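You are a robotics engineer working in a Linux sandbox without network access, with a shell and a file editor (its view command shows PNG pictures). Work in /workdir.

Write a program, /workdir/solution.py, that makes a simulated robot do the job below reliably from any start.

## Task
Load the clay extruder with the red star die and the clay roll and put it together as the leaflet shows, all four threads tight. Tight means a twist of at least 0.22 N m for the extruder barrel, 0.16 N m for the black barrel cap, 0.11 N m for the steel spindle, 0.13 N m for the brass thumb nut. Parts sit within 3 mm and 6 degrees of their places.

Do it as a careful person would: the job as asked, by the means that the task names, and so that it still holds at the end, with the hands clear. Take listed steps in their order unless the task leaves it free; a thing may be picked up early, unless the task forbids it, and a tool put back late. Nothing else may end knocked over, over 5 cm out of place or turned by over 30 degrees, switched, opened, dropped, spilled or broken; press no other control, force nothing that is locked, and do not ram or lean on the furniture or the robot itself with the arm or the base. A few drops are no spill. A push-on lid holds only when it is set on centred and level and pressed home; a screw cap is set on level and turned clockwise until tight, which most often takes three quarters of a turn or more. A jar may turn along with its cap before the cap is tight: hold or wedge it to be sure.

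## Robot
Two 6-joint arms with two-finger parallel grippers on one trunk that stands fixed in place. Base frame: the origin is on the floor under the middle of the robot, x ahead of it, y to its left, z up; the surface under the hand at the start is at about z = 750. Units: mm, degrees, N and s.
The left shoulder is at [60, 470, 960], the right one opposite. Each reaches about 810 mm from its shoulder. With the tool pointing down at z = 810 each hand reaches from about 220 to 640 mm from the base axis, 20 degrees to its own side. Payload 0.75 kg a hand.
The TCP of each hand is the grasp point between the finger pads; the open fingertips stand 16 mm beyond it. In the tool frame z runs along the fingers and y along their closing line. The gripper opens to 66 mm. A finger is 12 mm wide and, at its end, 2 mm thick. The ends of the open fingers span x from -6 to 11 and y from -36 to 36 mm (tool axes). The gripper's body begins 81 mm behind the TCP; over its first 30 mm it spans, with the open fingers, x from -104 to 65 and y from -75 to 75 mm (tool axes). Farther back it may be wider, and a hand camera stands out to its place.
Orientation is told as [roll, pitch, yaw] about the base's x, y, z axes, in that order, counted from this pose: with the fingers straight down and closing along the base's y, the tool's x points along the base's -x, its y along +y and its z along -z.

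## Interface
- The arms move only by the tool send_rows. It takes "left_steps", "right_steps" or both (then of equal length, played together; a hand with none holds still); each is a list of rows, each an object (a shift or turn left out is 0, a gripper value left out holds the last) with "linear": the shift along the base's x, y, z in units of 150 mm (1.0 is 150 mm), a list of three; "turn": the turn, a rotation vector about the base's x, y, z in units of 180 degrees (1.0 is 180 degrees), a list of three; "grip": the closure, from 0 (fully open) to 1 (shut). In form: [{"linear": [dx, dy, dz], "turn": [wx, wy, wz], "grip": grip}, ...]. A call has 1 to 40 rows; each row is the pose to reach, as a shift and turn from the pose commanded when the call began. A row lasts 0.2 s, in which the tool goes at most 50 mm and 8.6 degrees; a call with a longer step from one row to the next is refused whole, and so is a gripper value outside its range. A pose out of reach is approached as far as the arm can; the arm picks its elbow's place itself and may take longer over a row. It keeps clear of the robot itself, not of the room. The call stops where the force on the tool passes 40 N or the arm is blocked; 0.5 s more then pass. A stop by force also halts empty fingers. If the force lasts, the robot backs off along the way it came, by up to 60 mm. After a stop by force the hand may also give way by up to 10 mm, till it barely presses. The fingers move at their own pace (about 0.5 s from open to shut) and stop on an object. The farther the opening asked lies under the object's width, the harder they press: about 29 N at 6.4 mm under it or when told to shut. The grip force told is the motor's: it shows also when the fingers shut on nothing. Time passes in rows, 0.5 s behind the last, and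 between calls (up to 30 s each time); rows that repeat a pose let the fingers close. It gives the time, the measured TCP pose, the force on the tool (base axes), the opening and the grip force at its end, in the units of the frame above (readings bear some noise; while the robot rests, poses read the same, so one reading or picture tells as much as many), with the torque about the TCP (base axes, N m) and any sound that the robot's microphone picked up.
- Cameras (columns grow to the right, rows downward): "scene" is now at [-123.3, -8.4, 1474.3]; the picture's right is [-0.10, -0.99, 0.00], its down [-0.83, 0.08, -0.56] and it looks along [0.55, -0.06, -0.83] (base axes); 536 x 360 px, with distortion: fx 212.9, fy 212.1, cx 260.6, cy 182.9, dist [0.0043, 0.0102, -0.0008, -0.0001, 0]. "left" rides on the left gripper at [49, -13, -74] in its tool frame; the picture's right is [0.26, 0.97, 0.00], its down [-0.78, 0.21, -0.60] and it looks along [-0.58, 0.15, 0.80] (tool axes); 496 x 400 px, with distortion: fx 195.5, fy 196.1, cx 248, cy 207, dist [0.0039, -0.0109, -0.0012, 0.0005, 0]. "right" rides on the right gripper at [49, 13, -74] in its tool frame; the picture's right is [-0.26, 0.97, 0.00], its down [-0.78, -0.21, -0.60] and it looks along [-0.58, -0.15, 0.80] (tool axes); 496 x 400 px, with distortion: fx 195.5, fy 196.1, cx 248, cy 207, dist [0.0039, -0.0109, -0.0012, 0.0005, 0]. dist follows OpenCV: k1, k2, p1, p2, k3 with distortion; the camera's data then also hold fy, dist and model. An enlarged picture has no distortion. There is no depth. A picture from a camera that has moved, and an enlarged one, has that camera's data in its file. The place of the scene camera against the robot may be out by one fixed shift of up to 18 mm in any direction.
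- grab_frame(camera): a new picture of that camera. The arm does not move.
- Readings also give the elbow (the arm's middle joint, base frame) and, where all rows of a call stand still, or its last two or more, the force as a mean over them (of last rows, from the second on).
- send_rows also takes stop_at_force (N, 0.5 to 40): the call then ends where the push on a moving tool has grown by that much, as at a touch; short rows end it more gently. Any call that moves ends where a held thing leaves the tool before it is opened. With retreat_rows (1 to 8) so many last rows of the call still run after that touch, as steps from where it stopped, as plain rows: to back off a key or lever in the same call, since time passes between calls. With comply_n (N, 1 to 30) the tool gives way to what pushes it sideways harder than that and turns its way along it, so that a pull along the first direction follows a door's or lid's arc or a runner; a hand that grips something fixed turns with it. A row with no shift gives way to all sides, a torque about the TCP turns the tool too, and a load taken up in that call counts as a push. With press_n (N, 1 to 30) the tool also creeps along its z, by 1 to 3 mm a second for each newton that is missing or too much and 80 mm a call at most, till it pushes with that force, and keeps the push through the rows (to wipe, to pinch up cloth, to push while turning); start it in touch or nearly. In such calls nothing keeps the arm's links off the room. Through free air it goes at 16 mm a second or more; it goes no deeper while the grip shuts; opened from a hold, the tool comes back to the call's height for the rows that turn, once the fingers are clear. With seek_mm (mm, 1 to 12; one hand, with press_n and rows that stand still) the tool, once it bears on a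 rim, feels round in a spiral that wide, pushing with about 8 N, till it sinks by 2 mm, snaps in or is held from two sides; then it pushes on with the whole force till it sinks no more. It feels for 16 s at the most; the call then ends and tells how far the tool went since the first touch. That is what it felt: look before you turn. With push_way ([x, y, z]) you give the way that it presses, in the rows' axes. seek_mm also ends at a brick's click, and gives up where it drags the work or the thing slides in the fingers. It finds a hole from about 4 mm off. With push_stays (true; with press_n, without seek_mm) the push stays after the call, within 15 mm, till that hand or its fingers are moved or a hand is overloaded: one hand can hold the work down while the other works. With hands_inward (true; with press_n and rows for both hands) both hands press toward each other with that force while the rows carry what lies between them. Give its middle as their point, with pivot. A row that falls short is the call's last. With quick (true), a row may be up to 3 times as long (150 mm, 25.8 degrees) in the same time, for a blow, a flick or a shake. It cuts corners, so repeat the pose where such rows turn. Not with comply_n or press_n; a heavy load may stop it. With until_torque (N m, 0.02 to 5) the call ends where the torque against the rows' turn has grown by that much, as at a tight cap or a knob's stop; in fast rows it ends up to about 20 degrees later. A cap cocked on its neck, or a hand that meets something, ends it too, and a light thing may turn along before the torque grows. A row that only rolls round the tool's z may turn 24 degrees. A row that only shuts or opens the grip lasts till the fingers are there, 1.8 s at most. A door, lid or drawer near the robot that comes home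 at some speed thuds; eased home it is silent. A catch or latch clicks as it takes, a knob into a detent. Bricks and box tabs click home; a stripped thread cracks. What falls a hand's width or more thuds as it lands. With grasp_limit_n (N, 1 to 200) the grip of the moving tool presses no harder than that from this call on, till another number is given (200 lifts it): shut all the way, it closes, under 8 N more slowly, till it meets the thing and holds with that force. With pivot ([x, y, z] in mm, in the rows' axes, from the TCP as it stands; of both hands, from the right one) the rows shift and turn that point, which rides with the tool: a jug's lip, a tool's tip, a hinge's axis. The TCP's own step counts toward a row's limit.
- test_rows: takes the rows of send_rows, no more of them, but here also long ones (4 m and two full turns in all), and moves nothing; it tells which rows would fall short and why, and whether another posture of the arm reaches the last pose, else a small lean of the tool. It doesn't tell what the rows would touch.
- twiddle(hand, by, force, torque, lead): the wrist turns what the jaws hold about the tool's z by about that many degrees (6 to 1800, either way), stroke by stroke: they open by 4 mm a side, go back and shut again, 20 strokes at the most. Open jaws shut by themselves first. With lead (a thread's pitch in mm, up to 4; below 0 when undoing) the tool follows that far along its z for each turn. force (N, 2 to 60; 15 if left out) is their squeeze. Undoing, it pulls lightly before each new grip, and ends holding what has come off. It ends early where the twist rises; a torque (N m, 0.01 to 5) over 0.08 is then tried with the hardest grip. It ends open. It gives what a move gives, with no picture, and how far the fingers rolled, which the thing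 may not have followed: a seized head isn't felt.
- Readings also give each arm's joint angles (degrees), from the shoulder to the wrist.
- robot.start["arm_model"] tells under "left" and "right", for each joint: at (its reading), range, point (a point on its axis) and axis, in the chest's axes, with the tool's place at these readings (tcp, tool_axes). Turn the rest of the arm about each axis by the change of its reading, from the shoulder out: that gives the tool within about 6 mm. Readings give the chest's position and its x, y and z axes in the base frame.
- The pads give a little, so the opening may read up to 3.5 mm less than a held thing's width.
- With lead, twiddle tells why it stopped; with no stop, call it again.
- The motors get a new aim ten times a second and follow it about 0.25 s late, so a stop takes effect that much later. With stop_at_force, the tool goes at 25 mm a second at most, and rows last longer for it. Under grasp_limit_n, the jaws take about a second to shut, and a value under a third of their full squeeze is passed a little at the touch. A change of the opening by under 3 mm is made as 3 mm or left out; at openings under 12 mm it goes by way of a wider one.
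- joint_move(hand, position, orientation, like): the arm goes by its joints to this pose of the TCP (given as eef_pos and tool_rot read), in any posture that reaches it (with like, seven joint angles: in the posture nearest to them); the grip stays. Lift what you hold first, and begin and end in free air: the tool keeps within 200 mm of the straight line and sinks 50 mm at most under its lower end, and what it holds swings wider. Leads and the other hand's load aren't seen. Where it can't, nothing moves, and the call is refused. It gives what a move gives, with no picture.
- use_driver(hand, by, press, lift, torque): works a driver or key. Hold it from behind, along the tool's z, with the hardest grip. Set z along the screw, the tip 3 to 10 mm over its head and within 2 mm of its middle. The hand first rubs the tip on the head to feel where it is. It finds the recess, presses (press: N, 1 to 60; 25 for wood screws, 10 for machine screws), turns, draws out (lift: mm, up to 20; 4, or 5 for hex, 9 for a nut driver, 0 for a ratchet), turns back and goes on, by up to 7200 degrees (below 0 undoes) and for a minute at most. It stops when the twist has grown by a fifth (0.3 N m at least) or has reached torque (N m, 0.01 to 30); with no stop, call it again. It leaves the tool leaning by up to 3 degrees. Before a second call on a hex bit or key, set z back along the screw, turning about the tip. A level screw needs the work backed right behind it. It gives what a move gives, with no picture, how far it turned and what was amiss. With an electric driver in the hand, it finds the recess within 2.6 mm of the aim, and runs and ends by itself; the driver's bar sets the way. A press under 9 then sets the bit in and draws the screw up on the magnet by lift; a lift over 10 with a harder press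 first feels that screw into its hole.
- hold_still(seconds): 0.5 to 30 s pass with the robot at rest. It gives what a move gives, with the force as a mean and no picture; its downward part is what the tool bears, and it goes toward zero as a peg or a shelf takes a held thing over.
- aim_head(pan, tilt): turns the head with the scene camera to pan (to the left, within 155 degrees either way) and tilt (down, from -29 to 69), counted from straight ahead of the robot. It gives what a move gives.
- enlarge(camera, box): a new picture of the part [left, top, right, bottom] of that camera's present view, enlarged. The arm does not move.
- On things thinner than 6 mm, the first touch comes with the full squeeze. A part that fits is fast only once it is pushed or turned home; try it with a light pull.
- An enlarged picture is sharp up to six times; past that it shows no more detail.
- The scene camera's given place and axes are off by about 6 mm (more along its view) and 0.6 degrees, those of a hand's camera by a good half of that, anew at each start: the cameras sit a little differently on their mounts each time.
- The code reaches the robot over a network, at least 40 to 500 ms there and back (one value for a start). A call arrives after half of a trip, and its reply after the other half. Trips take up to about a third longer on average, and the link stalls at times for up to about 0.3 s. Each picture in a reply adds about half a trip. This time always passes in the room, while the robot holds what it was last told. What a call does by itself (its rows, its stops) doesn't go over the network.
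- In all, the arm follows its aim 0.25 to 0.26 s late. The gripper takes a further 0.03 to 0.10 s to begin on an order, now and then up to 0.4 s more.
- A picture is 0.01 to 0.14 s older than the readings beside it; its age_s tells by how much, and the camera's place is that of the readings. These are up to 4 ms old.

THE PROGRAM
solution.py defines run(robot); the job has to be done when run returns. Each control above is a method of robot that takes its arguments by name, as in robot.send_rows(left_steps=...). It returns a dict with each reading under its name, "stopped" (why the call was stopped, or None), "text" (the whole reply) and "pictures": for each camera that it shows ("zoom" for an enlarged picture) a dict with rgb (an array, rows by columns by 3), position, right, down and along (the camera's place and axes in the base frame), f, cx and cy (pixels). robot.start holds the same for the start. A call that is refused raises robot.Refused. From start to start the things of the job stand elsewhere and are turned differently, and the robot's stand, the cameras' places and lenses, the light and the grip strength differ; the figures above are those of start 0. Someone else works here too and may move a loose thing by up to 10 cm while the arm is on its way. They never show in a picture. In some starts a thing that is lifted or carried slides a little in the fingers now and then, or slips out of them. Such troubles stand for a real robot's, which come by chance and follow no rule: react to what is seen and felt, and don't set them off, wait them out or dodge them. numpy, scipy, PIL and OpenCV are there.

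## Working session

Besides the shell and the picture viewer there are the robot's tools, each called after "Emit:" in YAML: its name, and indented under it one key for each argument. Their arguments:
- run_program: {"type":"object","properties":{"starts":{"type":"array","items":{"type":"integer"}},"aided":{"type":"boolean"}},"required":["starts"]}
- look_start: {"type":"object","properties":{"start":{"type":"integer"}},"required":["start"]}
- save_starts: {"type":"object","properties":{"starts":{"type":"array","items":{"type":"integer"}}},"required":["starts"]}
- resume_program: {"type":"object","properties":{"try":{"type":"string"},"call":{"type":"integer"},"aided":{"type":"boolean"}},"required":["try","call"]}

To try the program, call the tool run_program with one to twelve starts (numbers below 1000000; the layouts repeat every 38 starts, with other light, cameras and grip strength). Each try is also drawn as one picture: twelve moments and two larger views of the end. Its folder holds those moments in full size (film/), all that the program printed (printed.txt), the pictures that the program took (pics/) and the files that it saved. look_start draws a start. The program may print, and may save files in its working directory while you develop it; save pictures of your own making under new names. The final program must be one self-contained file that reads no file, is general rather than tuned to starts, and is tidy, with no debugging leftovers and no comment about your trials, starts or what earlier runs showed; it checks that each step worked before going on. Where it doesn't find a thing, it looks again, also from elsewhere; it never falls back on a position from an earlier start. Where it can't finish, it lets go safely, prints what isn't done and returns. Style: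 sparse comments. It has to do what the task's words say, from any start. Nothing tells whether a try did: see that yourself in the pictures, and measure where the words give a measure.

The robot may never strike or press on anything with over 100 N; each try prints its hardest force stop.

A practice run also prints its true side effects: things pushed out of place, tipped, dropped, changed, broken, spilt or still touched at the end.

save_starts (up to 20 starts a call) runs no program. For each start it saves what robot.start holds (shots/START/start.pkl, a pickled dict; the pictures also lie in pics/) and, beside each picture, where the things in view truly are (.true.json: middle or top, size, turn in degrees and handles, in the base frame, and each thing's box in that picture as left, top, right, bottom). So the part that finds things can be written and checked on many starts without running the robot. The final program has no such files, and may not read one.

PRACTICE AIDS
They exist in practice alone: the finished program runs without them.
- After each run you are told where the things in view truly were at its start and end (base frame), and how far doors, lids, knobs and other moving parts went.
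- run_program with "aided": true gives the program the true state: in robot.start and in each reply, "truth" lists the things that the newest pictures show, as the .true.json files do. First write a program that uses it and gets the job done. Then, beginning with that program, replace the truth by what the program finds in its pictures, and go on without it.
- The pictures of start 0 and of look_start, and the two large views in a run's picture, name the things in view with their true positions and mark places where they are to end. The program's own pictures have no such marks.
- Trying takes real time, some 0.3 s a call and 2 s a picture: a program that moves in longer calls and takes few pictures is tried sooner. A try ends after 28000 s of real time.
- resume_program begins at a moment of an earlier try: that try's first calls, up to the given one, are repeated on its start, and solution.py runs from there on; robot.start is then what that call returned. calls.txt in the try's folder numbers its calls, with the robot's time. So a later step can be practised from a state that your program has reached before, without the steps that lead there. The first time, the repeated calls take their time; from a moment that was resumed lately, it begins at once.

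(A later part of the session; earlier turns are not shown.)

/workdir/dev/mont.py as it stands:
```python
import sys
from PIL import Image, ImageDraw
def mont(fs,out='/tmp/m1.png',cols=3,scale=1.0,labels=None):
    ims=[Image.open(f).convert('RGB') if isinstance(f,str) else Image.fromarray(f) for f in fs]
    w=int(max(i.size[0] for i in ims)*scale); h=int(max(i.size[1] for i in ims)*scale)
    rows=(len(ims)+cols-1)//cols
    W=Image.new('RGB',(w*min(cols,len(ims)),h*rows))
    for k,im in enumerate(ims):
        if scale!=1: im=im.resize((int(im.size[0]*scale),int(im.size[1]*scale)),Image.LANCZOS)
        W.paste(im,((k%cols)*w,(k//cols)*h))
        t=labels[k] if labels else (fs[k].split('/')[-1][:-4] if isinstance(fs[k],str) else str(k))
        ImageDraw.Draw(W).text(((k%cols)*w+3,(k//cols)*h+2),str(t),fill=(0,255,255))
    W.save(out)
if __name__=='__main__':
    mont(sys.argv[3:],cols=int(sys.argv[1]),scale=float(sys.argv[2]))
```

Emit:
run_program:
  starts: [115,116,118,119,120,123,125,128,129,131,133,162]
  aided: true

```text
start 115: the program ran to its end; ended at 1497 s after 855 calls; force stops 0; side effects: none; picture: runs/052_start115/film.png
truly, at the start (base frame, mm): extruder stand middle [550.0, -20.0, 797.0], turned -90.0 degrees; red star die middle [319.0, 232.0, 760.0], turned 125.0 degrees; red clay roll middle [408.0, 84.0, 788.0], turned -77.0 degrees; brass piston middle [580.0, 257.0, 772.0], turned 107.0 degrees; orange handle bar middle [521.0, -329.0, 766.0], turned -85.0 degrees; white catch slide middle [576.0, 136.0, 768.0], turned 50.0 degrees; extruder barrel middle [470.0, 309.0, 783.0], turned -14.0 degrees; black barrel cap middle [499.0, -164.0, 780.0], turned 7.0 degrees; steel spindle middle [604.0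, -314.0, 775.0], turned 105.0 degrees; brass thumb nut middle [336.0, -131.0, 766.0], turned 54.0 degrees; blue round die middle [395.0, 140.0, 769.0], turned -90.0 degrees; extruder ware board middle [490.0, -20.0, 763.0], turned -90.0 degrees; yellow square die middle [395.0, 290.0, 769.0], turned -90.0 degrees
truly, at the end (base frame, mm): extruder stand middle [553.0, -18.0, 797.0], turned -90.0 degrees; red clay roll middle [553.0, -18.0, 872.0], turned -51.0 degrees; brass piston middle [552.0, -18.0, 912.0], turned 148.0 degrees; orange handle bar middle [553.0, -19.0, 979.0], turned 180.0 degrees; white catch slide middle [538.0, -19.0, 780.0], turned 90.0 degrees; extruder barrel middle [553.0, -18.0, 868.0], turned 110.0 degrees; black barrel cap middle [553.0, -18.0, 923.0], turned -73.0 degrees; brass thumb nut middle [553.0, -18.0, 991.0], turned -180.0 degrees; yellow square die middle [396.0, 291.0, 769.0], turned -90.0 degrees; blue round die middle [396.0, 141.0, 769.0], turned -90.0 degrees
The extruder is loaded and put together.

start 116: the program ran to its end; ended at 1408 s after 840 calls; force stops 0; side effects: none; picture: runs/052_start116/film.png
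truly, at the start (base frame, mm): extruder stand middle [500.0, -70.0, 797.0], turned -90.0 degrees; red star die middle [494.0, 162.0, 769.0], turned 94.0 degrees; red clay roll middle [562.0, 145.0, 788.0], turned 17.0 degrees; brass piston middle [417.0, 236.0, 772.0], turned 147.0 degrees; orange handle bar middle [411.0, -317.0, 766.0], turned -142.0 degrees; white catch slide middle [345.0, -70.0, 768.0], turned 0.0 degrees; extruder barrel middle [484.0, 59.0, 783.0], turned -123.0 degrees; black barrel cap middle [508.0, -387.0, 780.0], turned 11.0 degrees; steel spindle middle [289.0, -181.0, 775.0], turned 139.0 degrees; brass thumb nut middle [270.0, -10.0, 762.0], turned 107.0 degrees; blue round die middle [345.0, 90.0, 769.0], turned -90.0 degrees; yellow square die middle [345.0, 240.0, 769.0], turned -90.0 degrees; extruder ware board middle [440.0, -70.0, 763.0], turned -90.0 degrees; extruder leaflet middle [736.0, -43.0, 883.0], turned -92.0 degrees
truly, at the end (base frame, mm): extruder stand middle [499.0, -69.0, 797.0], turned -90.0 degrees; red star die middle [499.0, -69.0, 835.0], turned 158.0 degrees; red clay roll middle [500.0, -69.0, 872.0], turned -61.0 degrees; brass piston middle [500.0, -69.0, 912.0], turned 3.0 degrees; orange handle bar middle [499.0, -69.0, 979.0], turned 30.0 degrees; white catch slide middle [485.0, -68.0, 780.0], turned -90.0 degrees; extruder barrel middle [499.0, -69.0, 868.0], turned 51.0 degrees; black barrel cap middle [499.0, -69.0, 923.0], turned 28.0 degrees; steel spindle middle [499.0, -69.0, 960.0], turned -151.0 degrees; brass thumb nut middle [499.0, -69.0, 991.0], turned -35.0 degrees; yellow square die middle [345.0, 240.0, 769.0], turned -90.0 degrees
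Setback: the handle bar is not where it was.
The extruder is loaded and put together.

start 118: the program ran to its end; ended at 1360 s after 975 calls; force stops 0; side effects: none; picture: runs/052_start118/film.png
truly, at the start (base frame, mm): extruder stand middle [500.0, 30.0, 797.0], turned -90.0 degrees; red star die middle [522.0, 343.0, 769.0], turned -101.0 degrees; red clay roll middle [541.0, 254.0, 788.0], turned 113.0 degrees; brass piston middle [269.0, 240.0, 767.0], turned -92.0 degrees; orange handle bar middle [511.0, -202.0, 766.0], turned -155.0 degrees; white catch slide middle [310.0, 50.0, 768.0], turned 141.0 degrees; extruder barrel middle [449.0, 281.0, 783.0], turned -31.0 degrees; black barrel cap middle [496.0, -323.0, 780.0], turned 31.0 degrees; steel spindle middle [484.0, -83.0, 775.0], turned -37.0 degrees; brass thumb nut middle [389.0, -60.0, 766.0], turned -93.0 degrees; blue round die middle [345.0, 190.0, 769.0], turned -90.0 degrees; extruder ware board middle [440.0, 30.0, 763.0], turned -90.0 degrees; yellow square die middle [345.0, 340.0, 769.0], turned -90.0 degrees; extruder leaflet middle [721.0, -14.0, 883.0], turned -94.0 degrees
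truly, at the end (base frame, mm): extruder stand middle [509.0, 30.0, 797.0], turned -94.0 degrees; orange handle bar middle [509.0, 30.0, 979.0], turned -8.0 degrees; white catch slide middle [494.0, 30.0, 780.0], turned -93.0 degrees; extruder barrel middle [509.0, 30.0, 868.0], turned 145.0 degrees; black barrel cap middle [509.0, 30.0, 923.0], turned -43.0 degrees; steel spindle middle [509.0, 30.0, 960.0], turned -102.0 degrees; brass thumb nut middle [509.0, 30.0, 991.0], turned -88.0 degrees; yellow square die middle [346.0, 339.0, 769.0], turned -90.0 degrees; blue round die middle [346.0, 189.0, 769.0], turned -90.0 degrees
Setback: the spindle is not in the fingers as it should be.
Setback: the spindle is not where it should be.
Setback: the handle bar is not where it was.
The extruder is loaded and put together.

start 119: the program ran to its end; ended at 1282 s after 868 calls; force stops 0; side effects: none; picture: runs/052_start119/film.png
truly, at the start (base frame, mm): extruder stand middle [550.0, 30.0, 797.0], turned -90.0 degrees; red star die middle [571.0, 341.0, 769.0], turned 173.0 degrees; red clay roll middle [569.0, 245.0, 788.0], turned 35.0 degrees; brass piston middle [312.0, 298.0, 762.0], turned -83.0 degrees; orange handle bar middle [445.0, -92.0, 766.0], turned 11.0 degrees; white catch slide middle [341.0, -156.0, 768.0], turned 176.0 degrees; extruder barrel middle [511.0, 173.0, 783.0], turned 40.0 degrees; black barrel cap middle [571.0, -160.0, 780.0], turned -22.0 degrees; steel spindle middle [510.0, -296.0, 775.0], turned -49.0 degrees; brass thumb nut middle [438.0, -194.0, 766.0], turned 144.0 degrees; blue round die middle [395.0, 190.0, 769.0], turned -90.0 degrees; extruder ware board middle [490.0, 30.0,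 763.0], turned -90.0 degrees; yellow square die middle [395.0, 340.0, 769.0], turned -90.0 degrees
truly, at the end (base frame, mm): extruder stand middle [552.0, 29.0, 797.0], turned -91.0 degrees; orange handle bar middle [552.0, 30.0, 979.0], turned 96.0 degrees; white catch slide middle [537.0, 29.0, 780.0], turned -89.0 degrees; extruder barrel middle [552.0, 29.0, 868.0], turned 146.0 degrees; black barrel cap middle [552.0, 29.0, 923.0], turned -53.0 degrees; steel spindle middle [552.0, 29.0, 960.0], turned -84.0 degrees; brass thumb nut middle [552.0, 29.0, 991.0], turned 154.0 degrees; yellow square die middle [396.0, 340.0, 769.0], turned -90.0 degrees; blue round die middle [396.0, 190.0, 769.0], turned -90.0 degrees
The extruder is loaded and put together.

start 120: the program ran to its end; ended at 1346 s after 876 calls; force stops 0; side effects: none; picture: runs/052_start120/film.png
truly, at the start (base frame, mm): extruder stand middle [500.0, 30.0, 797.0], turned -90.0 degrees; red star die middle [555.0, 256.0, 769.0], turned 133.0 degrees; red clay roll middle [527.0, 339.0, 788.0], turned 54.0 degrees; brass piston middle [425.0, 150.0, 772.0], turned 0.0 degrees; orange handle bar middle [365.0, -136.0, 766.0], turned 69.0 degrees; white catch slide middle [323.0, 93.0, 768.0], turned 59.0 degrees; extruder barrel middle [506.0, 156.0, 783.0], turned 6.0 degrees; black barrel cap middle [564.0, -93.0, 780.0], turned -175.0 degrees; steel spindle middle [298.0, -268.0, 775.0], turned -19.0 degrees; brass thumb nut middle [598.0, -231.0, 766.0], turned -148.0 degrees; extruder ware board middle [440.0, 30.0, 763.0], turned -90.0 degrees; blue round die middle [345.0, 190.0, 769.0], turned -90.0 degrees; yellow square die middle [345.0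, 340.0, 769.0], turned -90.0 degrees; extruder leaflet middle [711.0, 33.0, 883.0], turned -91.0 degrees
truly, at the end (base frame, mm): extruder stand middle [502.0, 31.0, 797.0], turned -91.0 degrees; orange handle bar middle [502.0, 31.0, 979.0], turned 57.0 degrees; white catch slide middle [487.0, 32.0, 780.0], turned -91.0 degrees; extruder barrel middle [502.0, 31.0, 868.0], turned 94.0 degrees; black barrel cap middle [502.0, 31.0, 923.0], turned 140.0 degrees; steel spindle middle [502.0, 31.0, 960.0], turned -121.0 degrees; brass thumb nut middle [502.0, 31.0, 991.0], turned -89.0 degrees; yellow square die middle [346.0, 340.0, 769.0], turned -90.0 degrees; blue round die middle [346.0, 190.0, 769.0], turned -90.0 degrees
The extruder is loaded and put together.

start 123: the program ran to its end; ended at 1375 s after 899 calls; force stops 0; side effects: none; picture: runs/052_start123/film.png
truly, at the start (base frame, mm): extruder stand middle [550.0, 80.0, 797.0], turned -90.0 degrees; red star die middle [463.0, 338.0, 769.0], turned 107.0 degrees; red clay roll middle [588.0, -58.0, 788.0], turned -47.0 degrees; brass piston middle [360.0, 329.0, 772.0], turned -102.0 degrees; orange handle bar middle [614.0, -276.0, 766.0], turned 54.0 degrees; white catch slide middle [376.0, 4.0, 768.0], turned 115.0 degrees; extruder barrel middle [479.0, 422.0, 783.0], turned -34.0 degrees; black barrel cap middle [338.0, -198.0, 780.0], turned -152.0 degrees; steel spindle middle [526.0, -151.0, 775.0], turned -37.0 degrees; brass thumb nut middle [468.0, -208.0, 766.0], turned 7.0 degrees; blue round die middle [395.0, 240.0, 769.0], turned -90.0 degrees; extruder ware board middle [490.0, 80.0, 763.0], turned -90.0 degrees; yellow square die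 middle [395.0, 390.0, 769.0], turned -90.0 degrees
truly, at the end (base frame, mm): extruder stand middle [550.0, 81.0, 797.0], turned -90.0 degrees; orange handle bar middle [550.0, 81.0, 979.0], turned -17.0 degrees; white catch slide middle [535.0, 80.0, 780.0], turned 90.0 degrees; extruder barrel middle [550.0, 81.0, 868.0], turned 106.0 degrees; black barrel cap middle [550.0, 81.0, 923.0], turned -95.0 degrees; steel spindle middle [550.0, 81.0, 960.0], turned -109.0 degrees; brass thumb nut middle [550.0, 81.0, 991.0], turned -7.0 degrees; yellow square die middle [395.0, 390.0, 769.0], turned -90.0 degrees; blue round die middle [395.0, 240.0, 769.0], turned -90.0 degrees
The extruder is loaded and put together.

start 125: the program ran to its end; ended at 1276 s after 873 calls; force stops 0; side effects: none; picture: runs/052_start125/film.png
truly, at the start (base frame, mm): extruder stand middle [442.0, -337.0, 797.0], turned -169.0 degrees; red star die middle [458.0, 114.0, 769.0], turned 125.0 degrees; red clay roll middle [274.0, -90.0, 788.0], turned 94.0 degrees; brass piston middle [405.0, 185.0, 772.0], turned -35.0 degrees; orange handle bar middle [312.0, -177.0, 766.0], turned -77.0 degrees; white catch slide middle [344.0, 45.0, 768.0], turned -152.0 degrees; extruder barrel middle [545.0, 257.0, 783.0], turned 90.0 degrees; black barrel cap middle [485.0, -217.0, 780.0], turned -106.0 degrees; steel spindle middle [375.0, -151.0, 775.0], turned 139.0 degrees; brass thumb nut middle [376.0, -222.0, 766.0], turned -6.0 degrees; extruder ware board middle [428.0, -21.0, 763.0], turned -89.0 degrees; blue round die middle [331.0, 138.0, 769.0], turned -89.0 degrees; yellow square die middle [330.0, 288.0, 769.0], turned -89.0 degrees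; extruder leaflet middle [727.0, 17.0, 883.0], turned -95.0 degrees
truly, at the end (base frame, mm): extruder stand middle [442.0, -336.0, 797.0], turned -169.0 degrees; red star die middle [442.0, -335.0, 835.0], turned -47.0 degrees; red clay roll middle [441.0, -337.0, 872.0], turned 42.0 degrees; brass piston middle [441.0, -336.0, 912.0], turned 19.0 degrees; orange handle bar middle [442.0, -336.0, 979.0], turned -143.0 degrees; white catch slide middle [439.0, -322.0, 780.0], turned 11.0 degrees; extruder barrel middle [442.0, -336.0, 868.0], turned -97.0 degrees; black barrel cap middle [442.0, -336.0, 923.0], turned -122.0 degrees; steel spindle middle [442.0, -336.0, 960.0], turned -146.0 degrees; brass thumb nut middle [442.0, -336.0, 991.0], turned -41.0 degrees; yellow square die middle [330.0, 288.0, 769.0], turned -89.0 degrees; blue round die middle [331.0, 138.0, 769.0], turned -89.0 degrees
The extruder is loaded and put together.

start 128: the program ran to its end; ended at 1328 s after 852 calls; force stops 0; side effects: none; picture: runs/052_start128/film.png
truly, at the start (base frame, mm): extruder stand middle [500.0, 30.0, 797.0], turned -90.0 degrees; red star die middle [410.0, 172.0, 769.0], turned 11.0 degrees; red clay roll middle [569.0, 139.0, 788.0], turned -88.0 degrees; brass piston middle [471.0, 329.0, 772.0], turned 40.0 degrees; orange handle bar middle [311.0, -108.0, 766.0], turned 25.0 degrees; white catch slide middle [294.0, 18.0, 768.0], turned 14.0 degrees; extruder barrel middle [410.0, 264.0, 783.0], turned -9.0 degrees; black barrel cap middle [374.0, -246.0, 780.0], turned 31.0 degrees; steel spindle middle [577.0, -310.0, 775.0], turned 32.0 degrees; brass thumb nut middle [399.0, -164.0, 766.0], turned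 -70.0 degrees; blue round die middle [345.0, 190.0, 769.0], turned -90.0 degrees; extruder ware board middle [440.0, 30.0, 763.0], turned -90.0 degrees; yellow square die middle [345.0, 340.0, 769.0], turned -90.0 degrees
truly, at the end (base frame, mm): extruder stand middle [500.0, 31.0, 797.0], turned -91.0 degrees; orange handle bar middle [500.0, 31.0, 979.0], turned 127.0 degrees; white catch slide middle [486.0, 32.0, 780.0], turned -90.0 degrees; extruder barrel middle [500.0, 31.0, 868.0], turned 96.0 degrees; black barrel cap middle [500.0, 31.0, 923.0], turned -99.0 degrees; steel spindle middle [500.0, 31.0, 960.0], turned -145.0 degrees; brass thumb nut middle [500.0, 31.0, 991.0], turned -165.0 degrees; yellow square die middle [345.0, 340.0, 769.0], turned -90.0 degrees; blue round die middle [345.0, 190.0, 769.0], turned -90.0 degrees
Setback: the fingers missed the piston.
The extruder is loaded and put together.

start 129: the program ran to its end; ended at 1748 s after 859 calls; force stops 0; side effects: none; picture: runs/052_start129/film.png
truly, at the start (base frame, mm): extruder stand middle [550.0, 80.0, 797.0], turned -90.0 degrees; red star die middle [557.0, 335.0, 769.0], turned -95.0 degrees; red clay roll middle [566.0, 281.0, 788.0], turned 14.0 degrees; brass piston middle [311.0, 356.0, 762.0], turned 28.0 degrees; orange handle bar middle [353.0, -139.0, 766.0], turned -113.0 degrees; white catch slide middle [404.0, 24.0, 768.0], turned 111.0 degrees; extruder barrel middle [569.0, 219.0, 783.0], turned 45.0 degrees; black barrel cap middle [521.0, -134.0, 780.0], turned -26.0 degrees; steel spindle middle [441.0, -186.0, 775.0], turned 49.0 degrees; brass thumb nut middle [311.0, -2.0, 756.0], turned 106.0 degrees;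 blue round die middle [395.0, 240.0, 769.0], turned -90.0 degrees; yellow square die middle [395.0, 390.0, 769.0], turned -90.0 degrees; extruder ware board middle [490.0, 80.0, 763.0], turned -90.0 degrees
truly, at the end (base frame, mm): extruder stand middle [550.0, 78.0, 797.0], turned -95.0 degrees; orange handle bar middle [550.0, 78.0, 979.0], turned -83.0 degrees; white catch slide middle [535.0, 78.0, 780.0], turned 85.0 degrees; extruder barrel middle [550.0, 78.0, 868.0], turned 159.0 degrees; black barrel cap middle [550.0, 78.0, 923.0], turned -65.0 degrees; steel spindle middle [550.0, 78.0, 960.0], turned -170.0 degrees; brass thumb nut middle [550.0, 78.0, 991.0], turned 63.0 degrees; yellow square die middle [396.0, 390.0, 769.0], turned -90.0 degrees; blue round die middle [396.0, 240.0, 769.0], turned -90.0 degrees
Setback: the barrel cap is not where it was.
The extruder is loaded and put together.

start 131: the program ran to its end; ended at 1319 s after 894 calls; force stops 0; side effects: none; picture: runs/052_start131/film.png
truly, at the start (base frame, mm): extruder stand middle [500.0, 80.0, 797.0], turned -90.0 degrees; red star die middle [452.0, 241.0, 769.0], turned -73.0 degrees; red clay roll middle [542.0, 339.0, 788.0], turned 52.0 degrees; brass piston middle [382.0, 176.0, 772.0], turned 1.0 degrees; orange handle bar middle [312.0, -198.0, 766.0], turned 9.0 degrees; white catch slide middle [310.0, -59.0, 768.0], turned 14.0 degrees; extruder barrel middle [555.0, 247.0, 783.0], turned 10.0 degrees; black barrel cap middle [472.0, -94.0, 780.0], turned 104.0 degrees; steel spindle middle [501.0, -179.0, 775.0], turned -104.0 degrees; brass thumb nut middle [450.0, -216.0, 766.0], turned 69.0 degrees; blue round die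 middle [345.0, 240.0, 769.0], turned -90.0 degrees; extruder ware board middle [440.0, 80.0, 763.0], turned -90.0 degrees; yellow square die middle [345.0, 390.0, 769.0], turned -90.0 degrees
truly, at the end (base frame, mm): extruder stand middle [499.0, 82.0, 797.0], turned -91.0 degrees; orange handle bar middle [500.0, 82.0, 979.0], turned 105.0 degrees; white catch slide middle [485.0, 80.0, 780.0], turned 89.0 degrees; extruder barrel middle [499.0, 82.0, 868.0], turned 117.0 degrees; black barrel cap middle [499.0, 82.0, 923.0], turned -163.0 degrees; steel spindle middle [499.0, 82.0, 960.0], turned -166.0 degrees; brass thumb nut middle [499.0, 82.0, 991.0], turned 82.0 degrees; yellow square die middle [345.0, 390.0, 769.0], turned -90.0 degrees; blue round die middle [345.0, 240.0, 769.0], turned -90.0 degrees
The extruder is loaded and put together.

start 133: the program ran to its end; ended at 1361 s after 870 calls; force stops 0; side effects: none; picture: runs/052_start133/film.png
truly, at the start (base frame, mm): extruder stand middle [550.0, -20.0, 797.0], turned -90.0 degrees; red star die middle [621.0, 258.0, 769.0], turned -106.0 degrees; red clay roll middle [624.0, 144.0, 788.0], turned -63.0 degrees; brass piston middle [311.0, 122.0, 762.0], turned 169.0 degrees; orange handle bar middle [500.0, -336.0, 766.0], turned 130.0 degrees; white catch slide middle [370.0, -15.0, 768.0], turned 118.0 degrees; extruder barrel middle [463.0, 298.0, 783.0], turned 13.0 degrees; black barrel cap middle [525.0, -179.0, 780.0], turned 92.0 degrees; steel spindle middle [309.0, -254.0, 765.0], turned -103.0 degrees; brass thumb nut middle [450.0, -141.0, 766.0], turned -19.0 degrees; blue round die middle [395.0, 140.0, 769.0], turned -90.0 degrees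; yellow square die middle [395.0, 290.0, 769.0], turned -90.0 degrees; extruder ware board middle [490.0, -20.0, 763.0], turned -90.0 degrees
truly, at the end (base frame, mm): extruder stand middle [554.0, -18.0, 797.0], turned -90.0 degrees; red star die middle [554.0, -17.0, 835.0], turned -78.0 degrees; red clay roll middle [555.0, -17.0, 872.0], turned -125.0 degrees; orange handle bar middle [554.0, -17.0, 979.0], turned 57.0 degrees; white catch slide middle [540.0, -16.0, 780.0], turned 90.0 degrees; extruder barrel middle [554.0, -18.0, 868.0], turned 110.0 degrees; black barrel cap middle [554.0, -18.0, 923.0], turned 38.0 degrees; steel spindle middle [554.0, -18.0, 960.0], turned -123.0 degrees; brass thumb nut middle [554.0, -18.0, 991.0], turned -28.0 degrees; yellow square die middle [396.0, 291.0, 769.0], turned -90.0 degrees; blue round die middle [396.0, 141.0, 769.0], turned -90.0 degrees
Setback: the left arm: stopped in row 5 (left hand): the held thing left the tool; the commanded pose is now the measured one.
The extruder is loaded and put together.

start 162: the program ran to its end; ended at 270 s after 202 calls; force stops 0; side effects: none; picture: runs/052_start162/film.png
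truly, at the start (base frame, mm): extruder stand middle [500.0, -70.0, 797.0], turned -90.0 degrees; red star die middle [379.0, 36.0, 769.0], turned 168.0 degrees; red clay roll middle [428.0, 249.0, 788.0], turned -68.0 degrees; brass piston middle [267.0, 82.0, 767.0], turned -166.0 degrees; orange handle bar middle [302.0, -341.0, 766.0], turned 43.0 degrees; white catch slide middle [367.0, -60.0, 768.0], turned 160.0 degrees; extruder barrel middle [534.0, 201.0, 783.0], turned 169.0 degrees; black barrel cap middle [447.0, -388.0, 780.0], turned 62.0 degrees; steel spindle middle [497.0, -199.0, 775.0], turned -101.0 degrees; brass thumb nut middle [369.0, -171.0, 766.0], turned -88.0 degrees; blue round die middle [345.0, 90.0, 769.0], turned -90.0 degrees; yellow square die middle [345.0, 240.0, 769.0], turned -90.0 degrees; extruder ware board middle [440.0, -70.0, 763.0], turned -90.0 degrees
truly, at the end (base frame, mm): extruder stand middle [500.0, -70.0, 797.0], turned -90.0 degrees; red star die middle [379.0, 36.0, 769.0], turned 168.0 degrees; red clay roll middle [428.0, 249.0, 788.0], turned -68.0 degrees; brass piston middle [267.0, 82.0, 767.0], turned -166.0 degrees; orange handle bar middle [302.0, -341.0, 766.0], turned 43.0 degrees; white catch slide middle [367.0, -60.0, 768.0], turned 160.0 degrees; extruder barrel middle [534.0, 201.0, 783.0], turned 169.0 degrees; black barrel cap middle [447.0, -388.0, 780.0], turned 62.0 degrees; steel spindle middle [497.0, -199.0, 775.0], turned -101.0 degrees; brass thumb nut middle [369.0, -171.0, 766.0], turned -88.0 degrees; yellow square die middle [345.0, 240.0, 769.0], turned -90.0 degrees
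Setback: the left camera cannot find itself over the board.
Setback: the left camera cannot find itself over the board.
Setback: the left camera cannot find itself over the board.
Setback: the left camera cannot find itself over the board.
Stopped, because the left camera cannot find itself over the board. Not done: red star die, barrel, clay roll, piston, barrel cap, spindle, handle bar, thumb nut, catch slide.
```

```bash
cd /workdir/dev; cat ../runs/052_start162/log.txt | cut -c1-220 | head -80; ls ../runs/052_start162 ../runs/052_start162/pics | head -120; cat src/20_board.py
```

```text
survey sta0.91
12|5 stop 0.346109
survey die1.00 nut1.00 rol0.98 die0.98 cap0.94 die0.94 bar0.92 pis0.91 bar0.90 sli0.85 spi0.83
15|17 cal left None
18|21 cal left None
21|25 cal left None
24|31 cal left None
27|37 cal left None
30|42 cal left None
33|46 cal left None
36|50 cal left None
39|56 cal left None
42|59 cal left None
45|63 cal left None
48|66 cal left None
48|66 TROUBLE the left camera cannot find itself over the board calibrate Trouble
survey sta0.94
59|70 stop 0.35
survey nut1.00 die0.98 die0.98 bar0.97 rol0.96 die0.96 pis0.93 cap0.93 bar0.90 spi0.82 sli0.81
62|82 cal left None
65|86 cal left None
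68|90 cal left None
71|96 cal left None
74|102 cal left None
77|107 cal left None
80|111 cal left None
83|115 cal left None
86|120 cal left None
89|124 cal left None
92|128 cal left None
95|131 cal left None
95|131 TROUBLE the left camera cannot find itself over the board calibrate Trouble
survey sta0.89
106|135 stop 0.34215698
survey nut1.00 die1.00 die0.98 rol0.96 die0.94 cap0.93 pis0.93 bar0.92 bar0.90 spi0.83 sli0.81
109|147 cal left None
112|150 cal left None
115|155 cal left None
118|161 cal left None
121|167 cal left None
124|172 cal left None
127|175 cal left None
130|179 cal left None
133|185 cal left None
136|188 cal left None
139|193 cal left None
142|196 cal left None
142|196 TROUBLE the left camera cannot find itself over the board calibrate Trouble
survey sta0.90
153|200 stop 0.35
survey nut1.00 rol0.98 die0.98 die0.98 die0.96 cap0.95 pis0.93 bar0.89 bar0.89 spi0.85 sli0.83
156|212 cal left None
159|215 cal left None
162|220 cal left None
165|226 cal left None
168|232 cal left None
171|237 cal left None
174|240 cal left None
177|244 cal left None
180|250 cal left None
183|253 cal left None
186|258 cal left None
189|261 cal left None
189|261 TROUBLE the left camera cannot find itself over the board calibrate Trouble
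202|268 END T(-121,106) z0-18 yaw168 tilt0 T(34,271) z-8-55 yaw169 tilt97 T(-72,319) z0-56 yaw-68 tilt0 T(-233,152) z-12-25 yaw-166 tilt28 T(-53,-318) z0-40 yaw62 tilt0 T(-3,-129) z0-30 yaw-101 tilt90 T(-198,-271) z0-12 
../runs/052_start162:
calls.txt
film
film.png
log.txt
pics
printed.txt
s000.pkl
s001.pkl
s002.pkl
s003.pkl
solution.py
v000_survey.jpg
v001_survey.jpg
v002_survey.jpg
v003_survey.jpg

../runs/052_start162/pics:
000_left.json
000_left.png
000_right.json
000_right.png
000_scene.json
000_scene.png
005_scene.json
005_scene.png
006_zoom.json
006_zoom.png
007_zoom.json
007_zoom.png
008_zoom.json
008_zoom.png
009_zoom.json
009_zoom.png
010_zoom.json
010_zoom.png
011_zoom.json
011_zoom.png
012_zoom.json
012_zoom.png
013_zoom.json
013_zoom.png
017_left.json
017_left.png
020_left.json
020_left.png
024_left.json
024_left.png
028_left.json
028_left.png
032_left.json
032_left.png
036_left.json
036_left.png
039_left.json
039_left.png
043_left.json
043_left.png
047_left.json
047_left.png
050_left.json
050_left.png
054_left.json
054_left.png
057_left.json
057_left.png
061_scene.json
061_scene.png
062_zoom.json
062_zoom.png
063_zoom.json
063_zoom.png
064_zoom.json
064_zoom.png
065_zoom.json
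065_zoom.png
066_zoom.json
066_zoom.png
067_zoom.json
067_zoom.png
068_zoom.json
068_zoom.png
069_zoom.json
069_zoom.png
073_left.json
073_left.png
076_left.json
076_left.png
080_left.json
080_left.png
084_left.json
084_left.png
088_left.json
088_left.png
092_left.json
092_left.png
095_left.json
095_left.png
099_left.json
099_left.png
103_left.json
103_left.png
106_left.json
106_left.png
110_left.json
110_left.png
113_left.json
113_left.png
117_scene.json
117_scene.png
118_zoom.json
118_zoom.png
119_zoom.json
119_zoom.png
120_zoom.json
120_zoom.png
121_zoom.json
121_zoom.png
122_zoom.json
122_zoom.png


# ---------------------------------------------------------------- the board as a map

def tones(rgb):
    """Log brightness of green, and the log ratios red/green and green/blue."""
    log = np.log(rgb.astype(np.float32) + 8)
    return log[..., 1], log[..., 0] - log[..., 1], log[..., 1] - log[..., 2]


def woody(rgb):
    light, red, yellow = tones(cv2.GaussianBlur(rgb, (0, 0), 0.8))
    return ((light > 3.8) & (red > 0.07) & (red < 0.5) & (yellow > 0.12) & (yellow < 0.75)
            & (red < 1.1 * yellow + 0.05) & (red > 0.3 * yellow))


def erode(mask, size):
    return cv2.erode(mask.astype(np.uint8), np.ones((size, size), np.uint8)) > 0


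def masked_blur(image, mask, sigma):
    mask = mask.astype(np.float32)
    return cv2.GaussianBlur(image * mask, (0, 0), sigma) / np.maximum(cv2.GaussianBlur(mask, (0, 0), sigma), 1e-3)


def grain(image, mask, sigma):
    """Band-passed texture of even contrast."""
    band = masked_blur(image, mask, sigma) - masked_blur(image, mask, 3 * sigma)
    weight = cv2.blur(mask.astype(np.float32), (31, 31))
    power = cv2.blur(band * band * mask, (31, 31)) / np.maximum(weight, 1e-3)
    return band / (np.sqrt(np.maximum(power, 0)) + 0.003)


def plane_grid(half, step, z):
    x, y = np.meshgrid(np.arange(-half[0], half[0] + 1e-6, step), np.arange(-half[1], half[1] + 1e-6, step),
                       indexing="ij")
    return np.stack([x, y, np.full_like(x, z)], -1)


class Board:
    """Finds the board, fixes the scene camera by its edges and keeps a top view of its grain."""

    CELL = 1.25

    def __init__(self, head):
        self.frame = self.find(head.wide())
        self.tiles = self.tiles_of(head)
        self.fit_edges(head)
        local = plane_grid(BOARD_HALF + 50, self.CELL, 0.0)
        self.grid = carry(self.frame, local)
        self.top = np.zeros(local.shape, np.uint8)
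        best = np.zeros(local.shape[:2])
        for tile in self.tiles:
            uv = tile.project(self.grid)
            better = tile.margin(uv) > best
            self.top[better], best[better] = tile.sample(uv)[better], tile.margin(uv)[better]
        self.bare = erode(woody(self.top) & (np.abs(local[..., :2]) < BOARD_HALF).all(-1), 3)

    def colour(self, view):
        seen = view.sample(view.project(self.grid[::4, ::4]))
        wood = woody(seen) & self.bare[::4, ::4]
        return np.median(seen[wood] if wood.sum() > 50 else self.top[self.bare], 0)

    def tiles_of(self, camera, wide=False):
        """Enlarged pictures of the board, or of the table round it too."""
        corners = block_corners(-130, 130, -143, 143, 0, 0)
        spots = itertools.product((-95, 95, 285)[:2 + wide], (-330, -110, 110, 330, -550, 550)[:4 + 2 * wide])
        tiles = [camera.close_up(carry(self.frame, corners + [x, y, 0])) for x, y in spots]
        return [tile for tile in tiles if tile is not None]

    @staticmethod
    def find(view):
        best = (0.0, None)
        for yaw in np.arange(-20, 20.1, 1.0):
            frame = pose((480, 0, BOARD_Z), (0, 0, yaw))
            grid = carry(frame, plane_grid((380, 720), 4.0, 0.0))
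            uv = view.project(grid)
            wood = (woody(view.sample(uv)) & (view.margin(uv) > 0)).astype(np.float32)
            inner, outer = (cv2.blur(wood, size, borderType=cv2.BORDER_CONSTANT) for size in ((201, 81), (211, 91)))
            score = 2 * inner - outer * 211 * 91 / (201 * 81)
            if score.max() > best[0]:
                best = (score.max(), pose(grid[np.unravel_index(score.argmax(), score.shape)], (0, 0, yaw)))
        if best[0] < 0.45:
            raise Trouble("the board is not to be seen")
        return best[1]

    def fit_edges(self, head):
        along = np.linspace(-0.97, 0.97, 100)
        local, outward = [], []
        for axis, sign in itertools.product((0, 1), (-1, 1)):
            normal = sign * np.eye(3)[axis]
            local += [normal * BOARD_HALF[axis] + np.eye(3)[1 - axis] * BOARD_HALF[1 - axis] * t for t in along]
            outward += [normal] * len(along)
        points, outward = carry(self.frame, local), np.array(outward) @ self.frame[:3, :3].T
        for reach in (25.0, 6.0, 2.0):
            offsets = np.arange(-reach - 2, reach + 2, 0.2)
            found = []
            for tile in self.tiles:
                uv = tile.project(points[:, None] + outward[:, None] * offsets[:, None])
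                seen = (tile.margin(uv) > 2).all(1)
                if seen.any():
                    rgb = tile.sample(uv[seen], tile.rgb.astype(np.float32))
                    fall = -gaussian_filter1d(rgb[..., 0] - 0.5 * rgb[..., 2], 2.5, axis=1, order=1)
                    offset = offsets[fall[:, 6:-6].argmax(1) + 6]
                    found.append(np.c_[points[seen] + outward[seen] * offset[:, None], points[seen], outward[seen]])
            found = np.concatenate(found)
            eye = self.tiles[0].eye

            def misfit(x):
                rays = (found[:, :3] - eye) @ pose(turn=x[:3])[:3, :3].T
                hits = eye + x[3:] + rays * (BOARD_Z - eye[2] - x[5]) / rays[:, 2:]
                return np.r_[np.sum((hits - found[:, 3:6]) * found[:, 6:], 1), x * 0.002]

            fit = least_squares(misfit, np.zeros(6), loss="cauchy", f_scale=reach / 10)
            head.correction = nudged(head.correction, fit.x[3:], fit.x[:3], about=eye)
            for tile in self.tiles:
                tile.pose = head.camera_now()
        if np.median(np.abs(fit.fun)) > 0.6:
            raise Trouble("the board's edges do not fit")

    def ground_steps(self, field, points, mask, eye, cell):
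        """How the field's values at the ground points change as the camera turns and shifts."""
        slope = np.stack([g[mask] / cell for g in np.gradient(field)], 1) @ self.frame[:2, :2].T
        rays = points[mask] - eye
        slope = np.c_[slope, -np.sum(slope * rays[:, :2], 1) / rays[:, 2]]
        return np.c_[np.cross(rays, slope) * np.pi / 180, slope]

    def pull_by_colour(self, view):
        points = self.grid[::3, ::3]
        wanted = tones(cv2.GaussianBlur(self.top, (0, 0), 1.5)[::3, ::3])[1:]
        lit = erode(cv2.GaussianBlur(view.rgb, (0, 0), 1).max(2) > 75, 5).astype(np.uint8)
        for sigma in (8, 8, 6, 6, 4, 4, 3, 3, 2, 2, 2):
            uv = view.project(points)
            mask = (view.margin(uv) > 2) & (view.sample(uv, lit) > 0)
            mask &= norm(points - view.eye) < 3 * (view.eye[2] - BOARD_Z)
            if mask.sum() < 300:
                return
            J, r = [], []
            for seen, known in zip(tones(view.sample(uv))[1:], wanted):
                seen, known = masked_blur(seen, mask, sigma), masked_blur(known, mask, sigma)
                J.append(self.ground_steps((seen + known) / 2, points, mask, view.eye, 3 * self.CELL))
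                r.append((seen - known)[mask] - np.median((seen - known)[mask]))
            J, r = np.concatenate(J), np.concatenate(r)
            weighted = J / (1 + (r / 0.06) ** 2)[:, None]
            H = weighted.T @ J
            H += np.diag([0, 0, 0, 1, 1, 1]) * 0.3 * np.trace(H[3:, 3:]) + 1e-9 * np.eye(6)
            x = np.linalg.solve(H, weighted.T @ r)
            view.pose = nudged(view.pose, x[3:], x[:3])

    def locate(self, view, rough):
        """Where a hand camera is, by the board's grain: (pose, weight matrix), or None."""
        guess = view.pose
        if rough:
            self.pull_by_colour(view)
        light = np.log(view.rgb.astype(np.float32).sum(2) + 10)
        known_light = np.log(self.top.astype(np.float32).sum(2) + 10)
        wood = erode(woody(view.rgb), 5).astype(np.uint8)
        near = norm(self.grid - view.eye) < min(450, 3.5 * (view.eye[2] - BOARD_Z))
        match, H = 0.0, None
        if near.sum() > 4000:
            rows, columns = (slice(index.min(), index.max() + 1) for index in np.nonzero(near))
            points = self.grid[rows, columns]
            for sigma, rounds in ((2.2, 7 if rough else 3), (1.1, 6)):
                uv = view.project(points)
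                mask = (view.margin(uv) > 3) & (view.sample(uv, wood) > 0) & (self.bare & near)[rows, columns]
                core = erode(mask, 5)
                if core.sum() < 3000:
                    match = 0.0
                    break
                known = grain(known_light[rows, columns], mask, sigma)
                for _ in range(rounds):
                    seen = grain(view.sample(view.project(points), light), mask, sigma)
                    J = self.ground_steps((seen + known) / 2, points, core, view.eye, self.CELL)
                    r = (seen - known)[core]
                    weighted = J / (1 + (r / 0.6) ** 2)[:, None]
                    H = weighted.T @ J + 1e-6 * np.eye(6)
                    x = 1.5 * np.linalg.solve(H, weighted.T @ r)
                    view.pose = nudged(view.pose, x[3:], x[:3])
                match = np.corrcoef(seen[core], known[core])[0, 1]
        found, view.pose = view.pose, guess
        if not match > 0.6:
            return None
        spread = 12 * np.linalg.inv(H) + np.diag([0.04, 0.04, 0.04, 0.15, 0.15, 0.15]) ** 2
        return found, np.linalg.cholesky(np.linalg.inv(spread)).T
```

View /workdir/runs/052_start162/film.png

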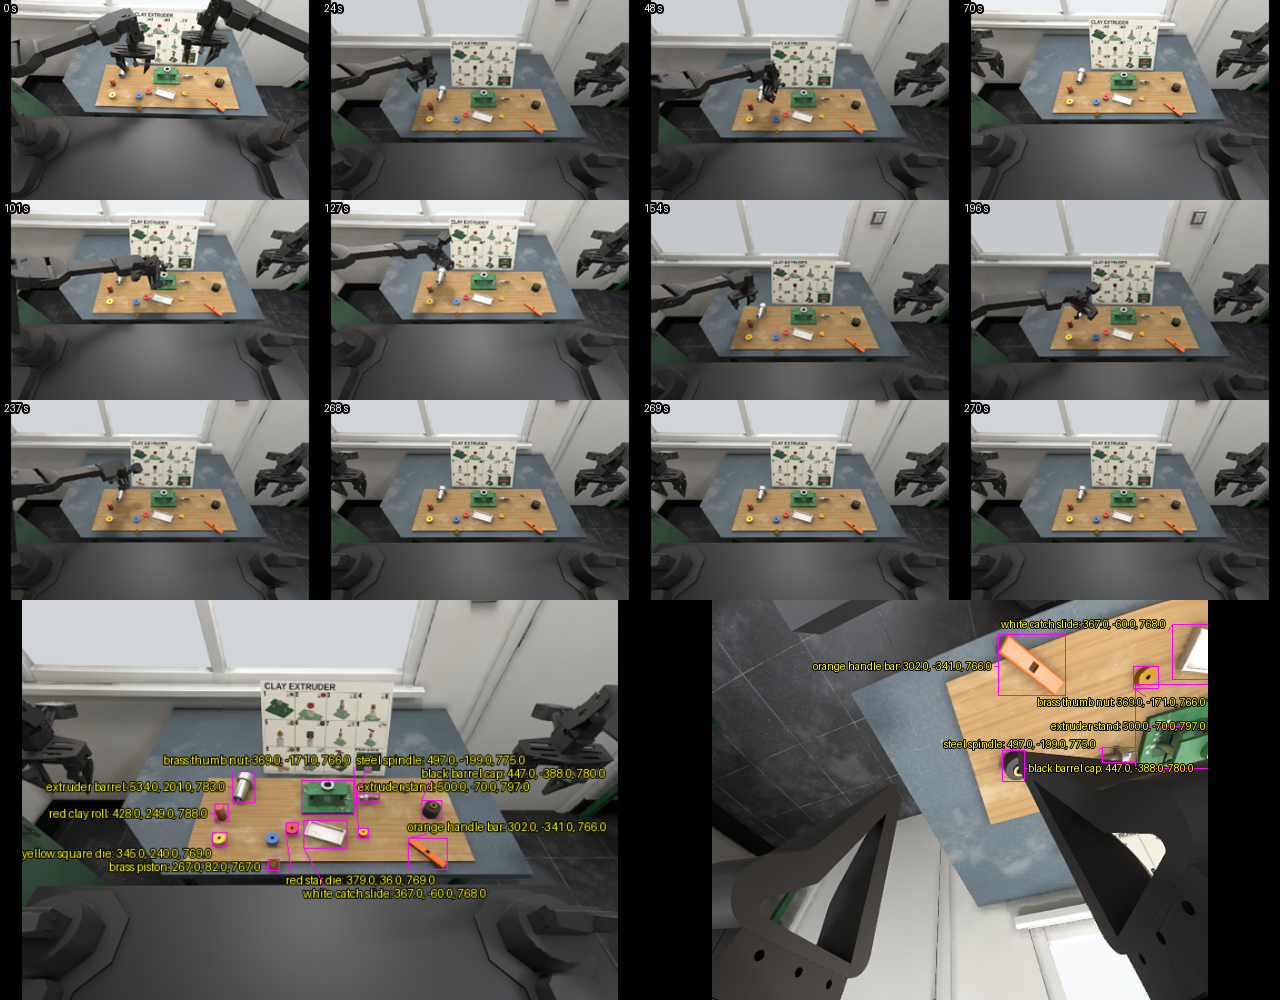

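```bash
cd /workdir/dev; P=../runs/052_start162/pics; python3 mont.py 3 1 $P/017_left.png $P/020_left.png $P/024_left.png $P/039_left.png $P/007_zoom.png $P/000_right.png; cat $P/017_left.json; echo; cat $P/000_left.json; echo; cat ../runs/052_start162/calls.txt | head -30 | cut -c1-250
```

```text
{"position": [326.3, 240.9, 1024.3], "right": [0.3994, 0.9169, -0.0028], "down": [0.735, -0.3183, 0.5987], "along": [0.5479, -0.2412, -0.801], "f": 195.5, "cx": 248.0, "cy": 207.0, "fy": 196.1, "dist": [0.0039, -0.0109, -0.0012, 0.0005, 0], "model": "radial", "age_s": 0.037}
{"position": [232.0, 61.4, 1119.3], "right": [-0.2523, 0.9675, 0.0197], "down": [0.7822, 0.1919, 0.5928], "along": [0.5698, 0.165, -0.8051], "f": 195.5, "cx": 248.0, "cy": 207.0, "fy": 196.1, "dist": [0.0039, -0.0109, -0.0012, 0.0005, 0], "model": "radial", "age_s": 0.042}
1 2.0 s joint_move
2 4.1 s joint_move
3 5.4 s aim_head
4 5.5 s grab_frame
5 6.2 s enlarge
6 6.5 s enlarge
7 6.8 s enlarge
8 7.1 s enlarge
9 7.3 s enlarge
10 7.6 s enlarge
11 7.8 s enlarge
12 8.1 s enlarge
13 16.2 s joint_move
14 17.4 s hold_still
15 17.6 s grab_frame
16 19.7 s joint_move
17 20.9 s hold_still
18 21.0 s grab_frame
19 24.2 s joint_move
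20 25.4 s hold_still
21 25.5 s grab_frame
22 29.8 s joint_move
23 31.0 s hold_still
24 31.1 s grab_frame
25 36.2 s joint_move
26 37.4 s hold_still
27 37.6 s grab_frame
28 40.7 s joint_move
29 41.9 s hold_still
30 42.1 s grab_frame
```

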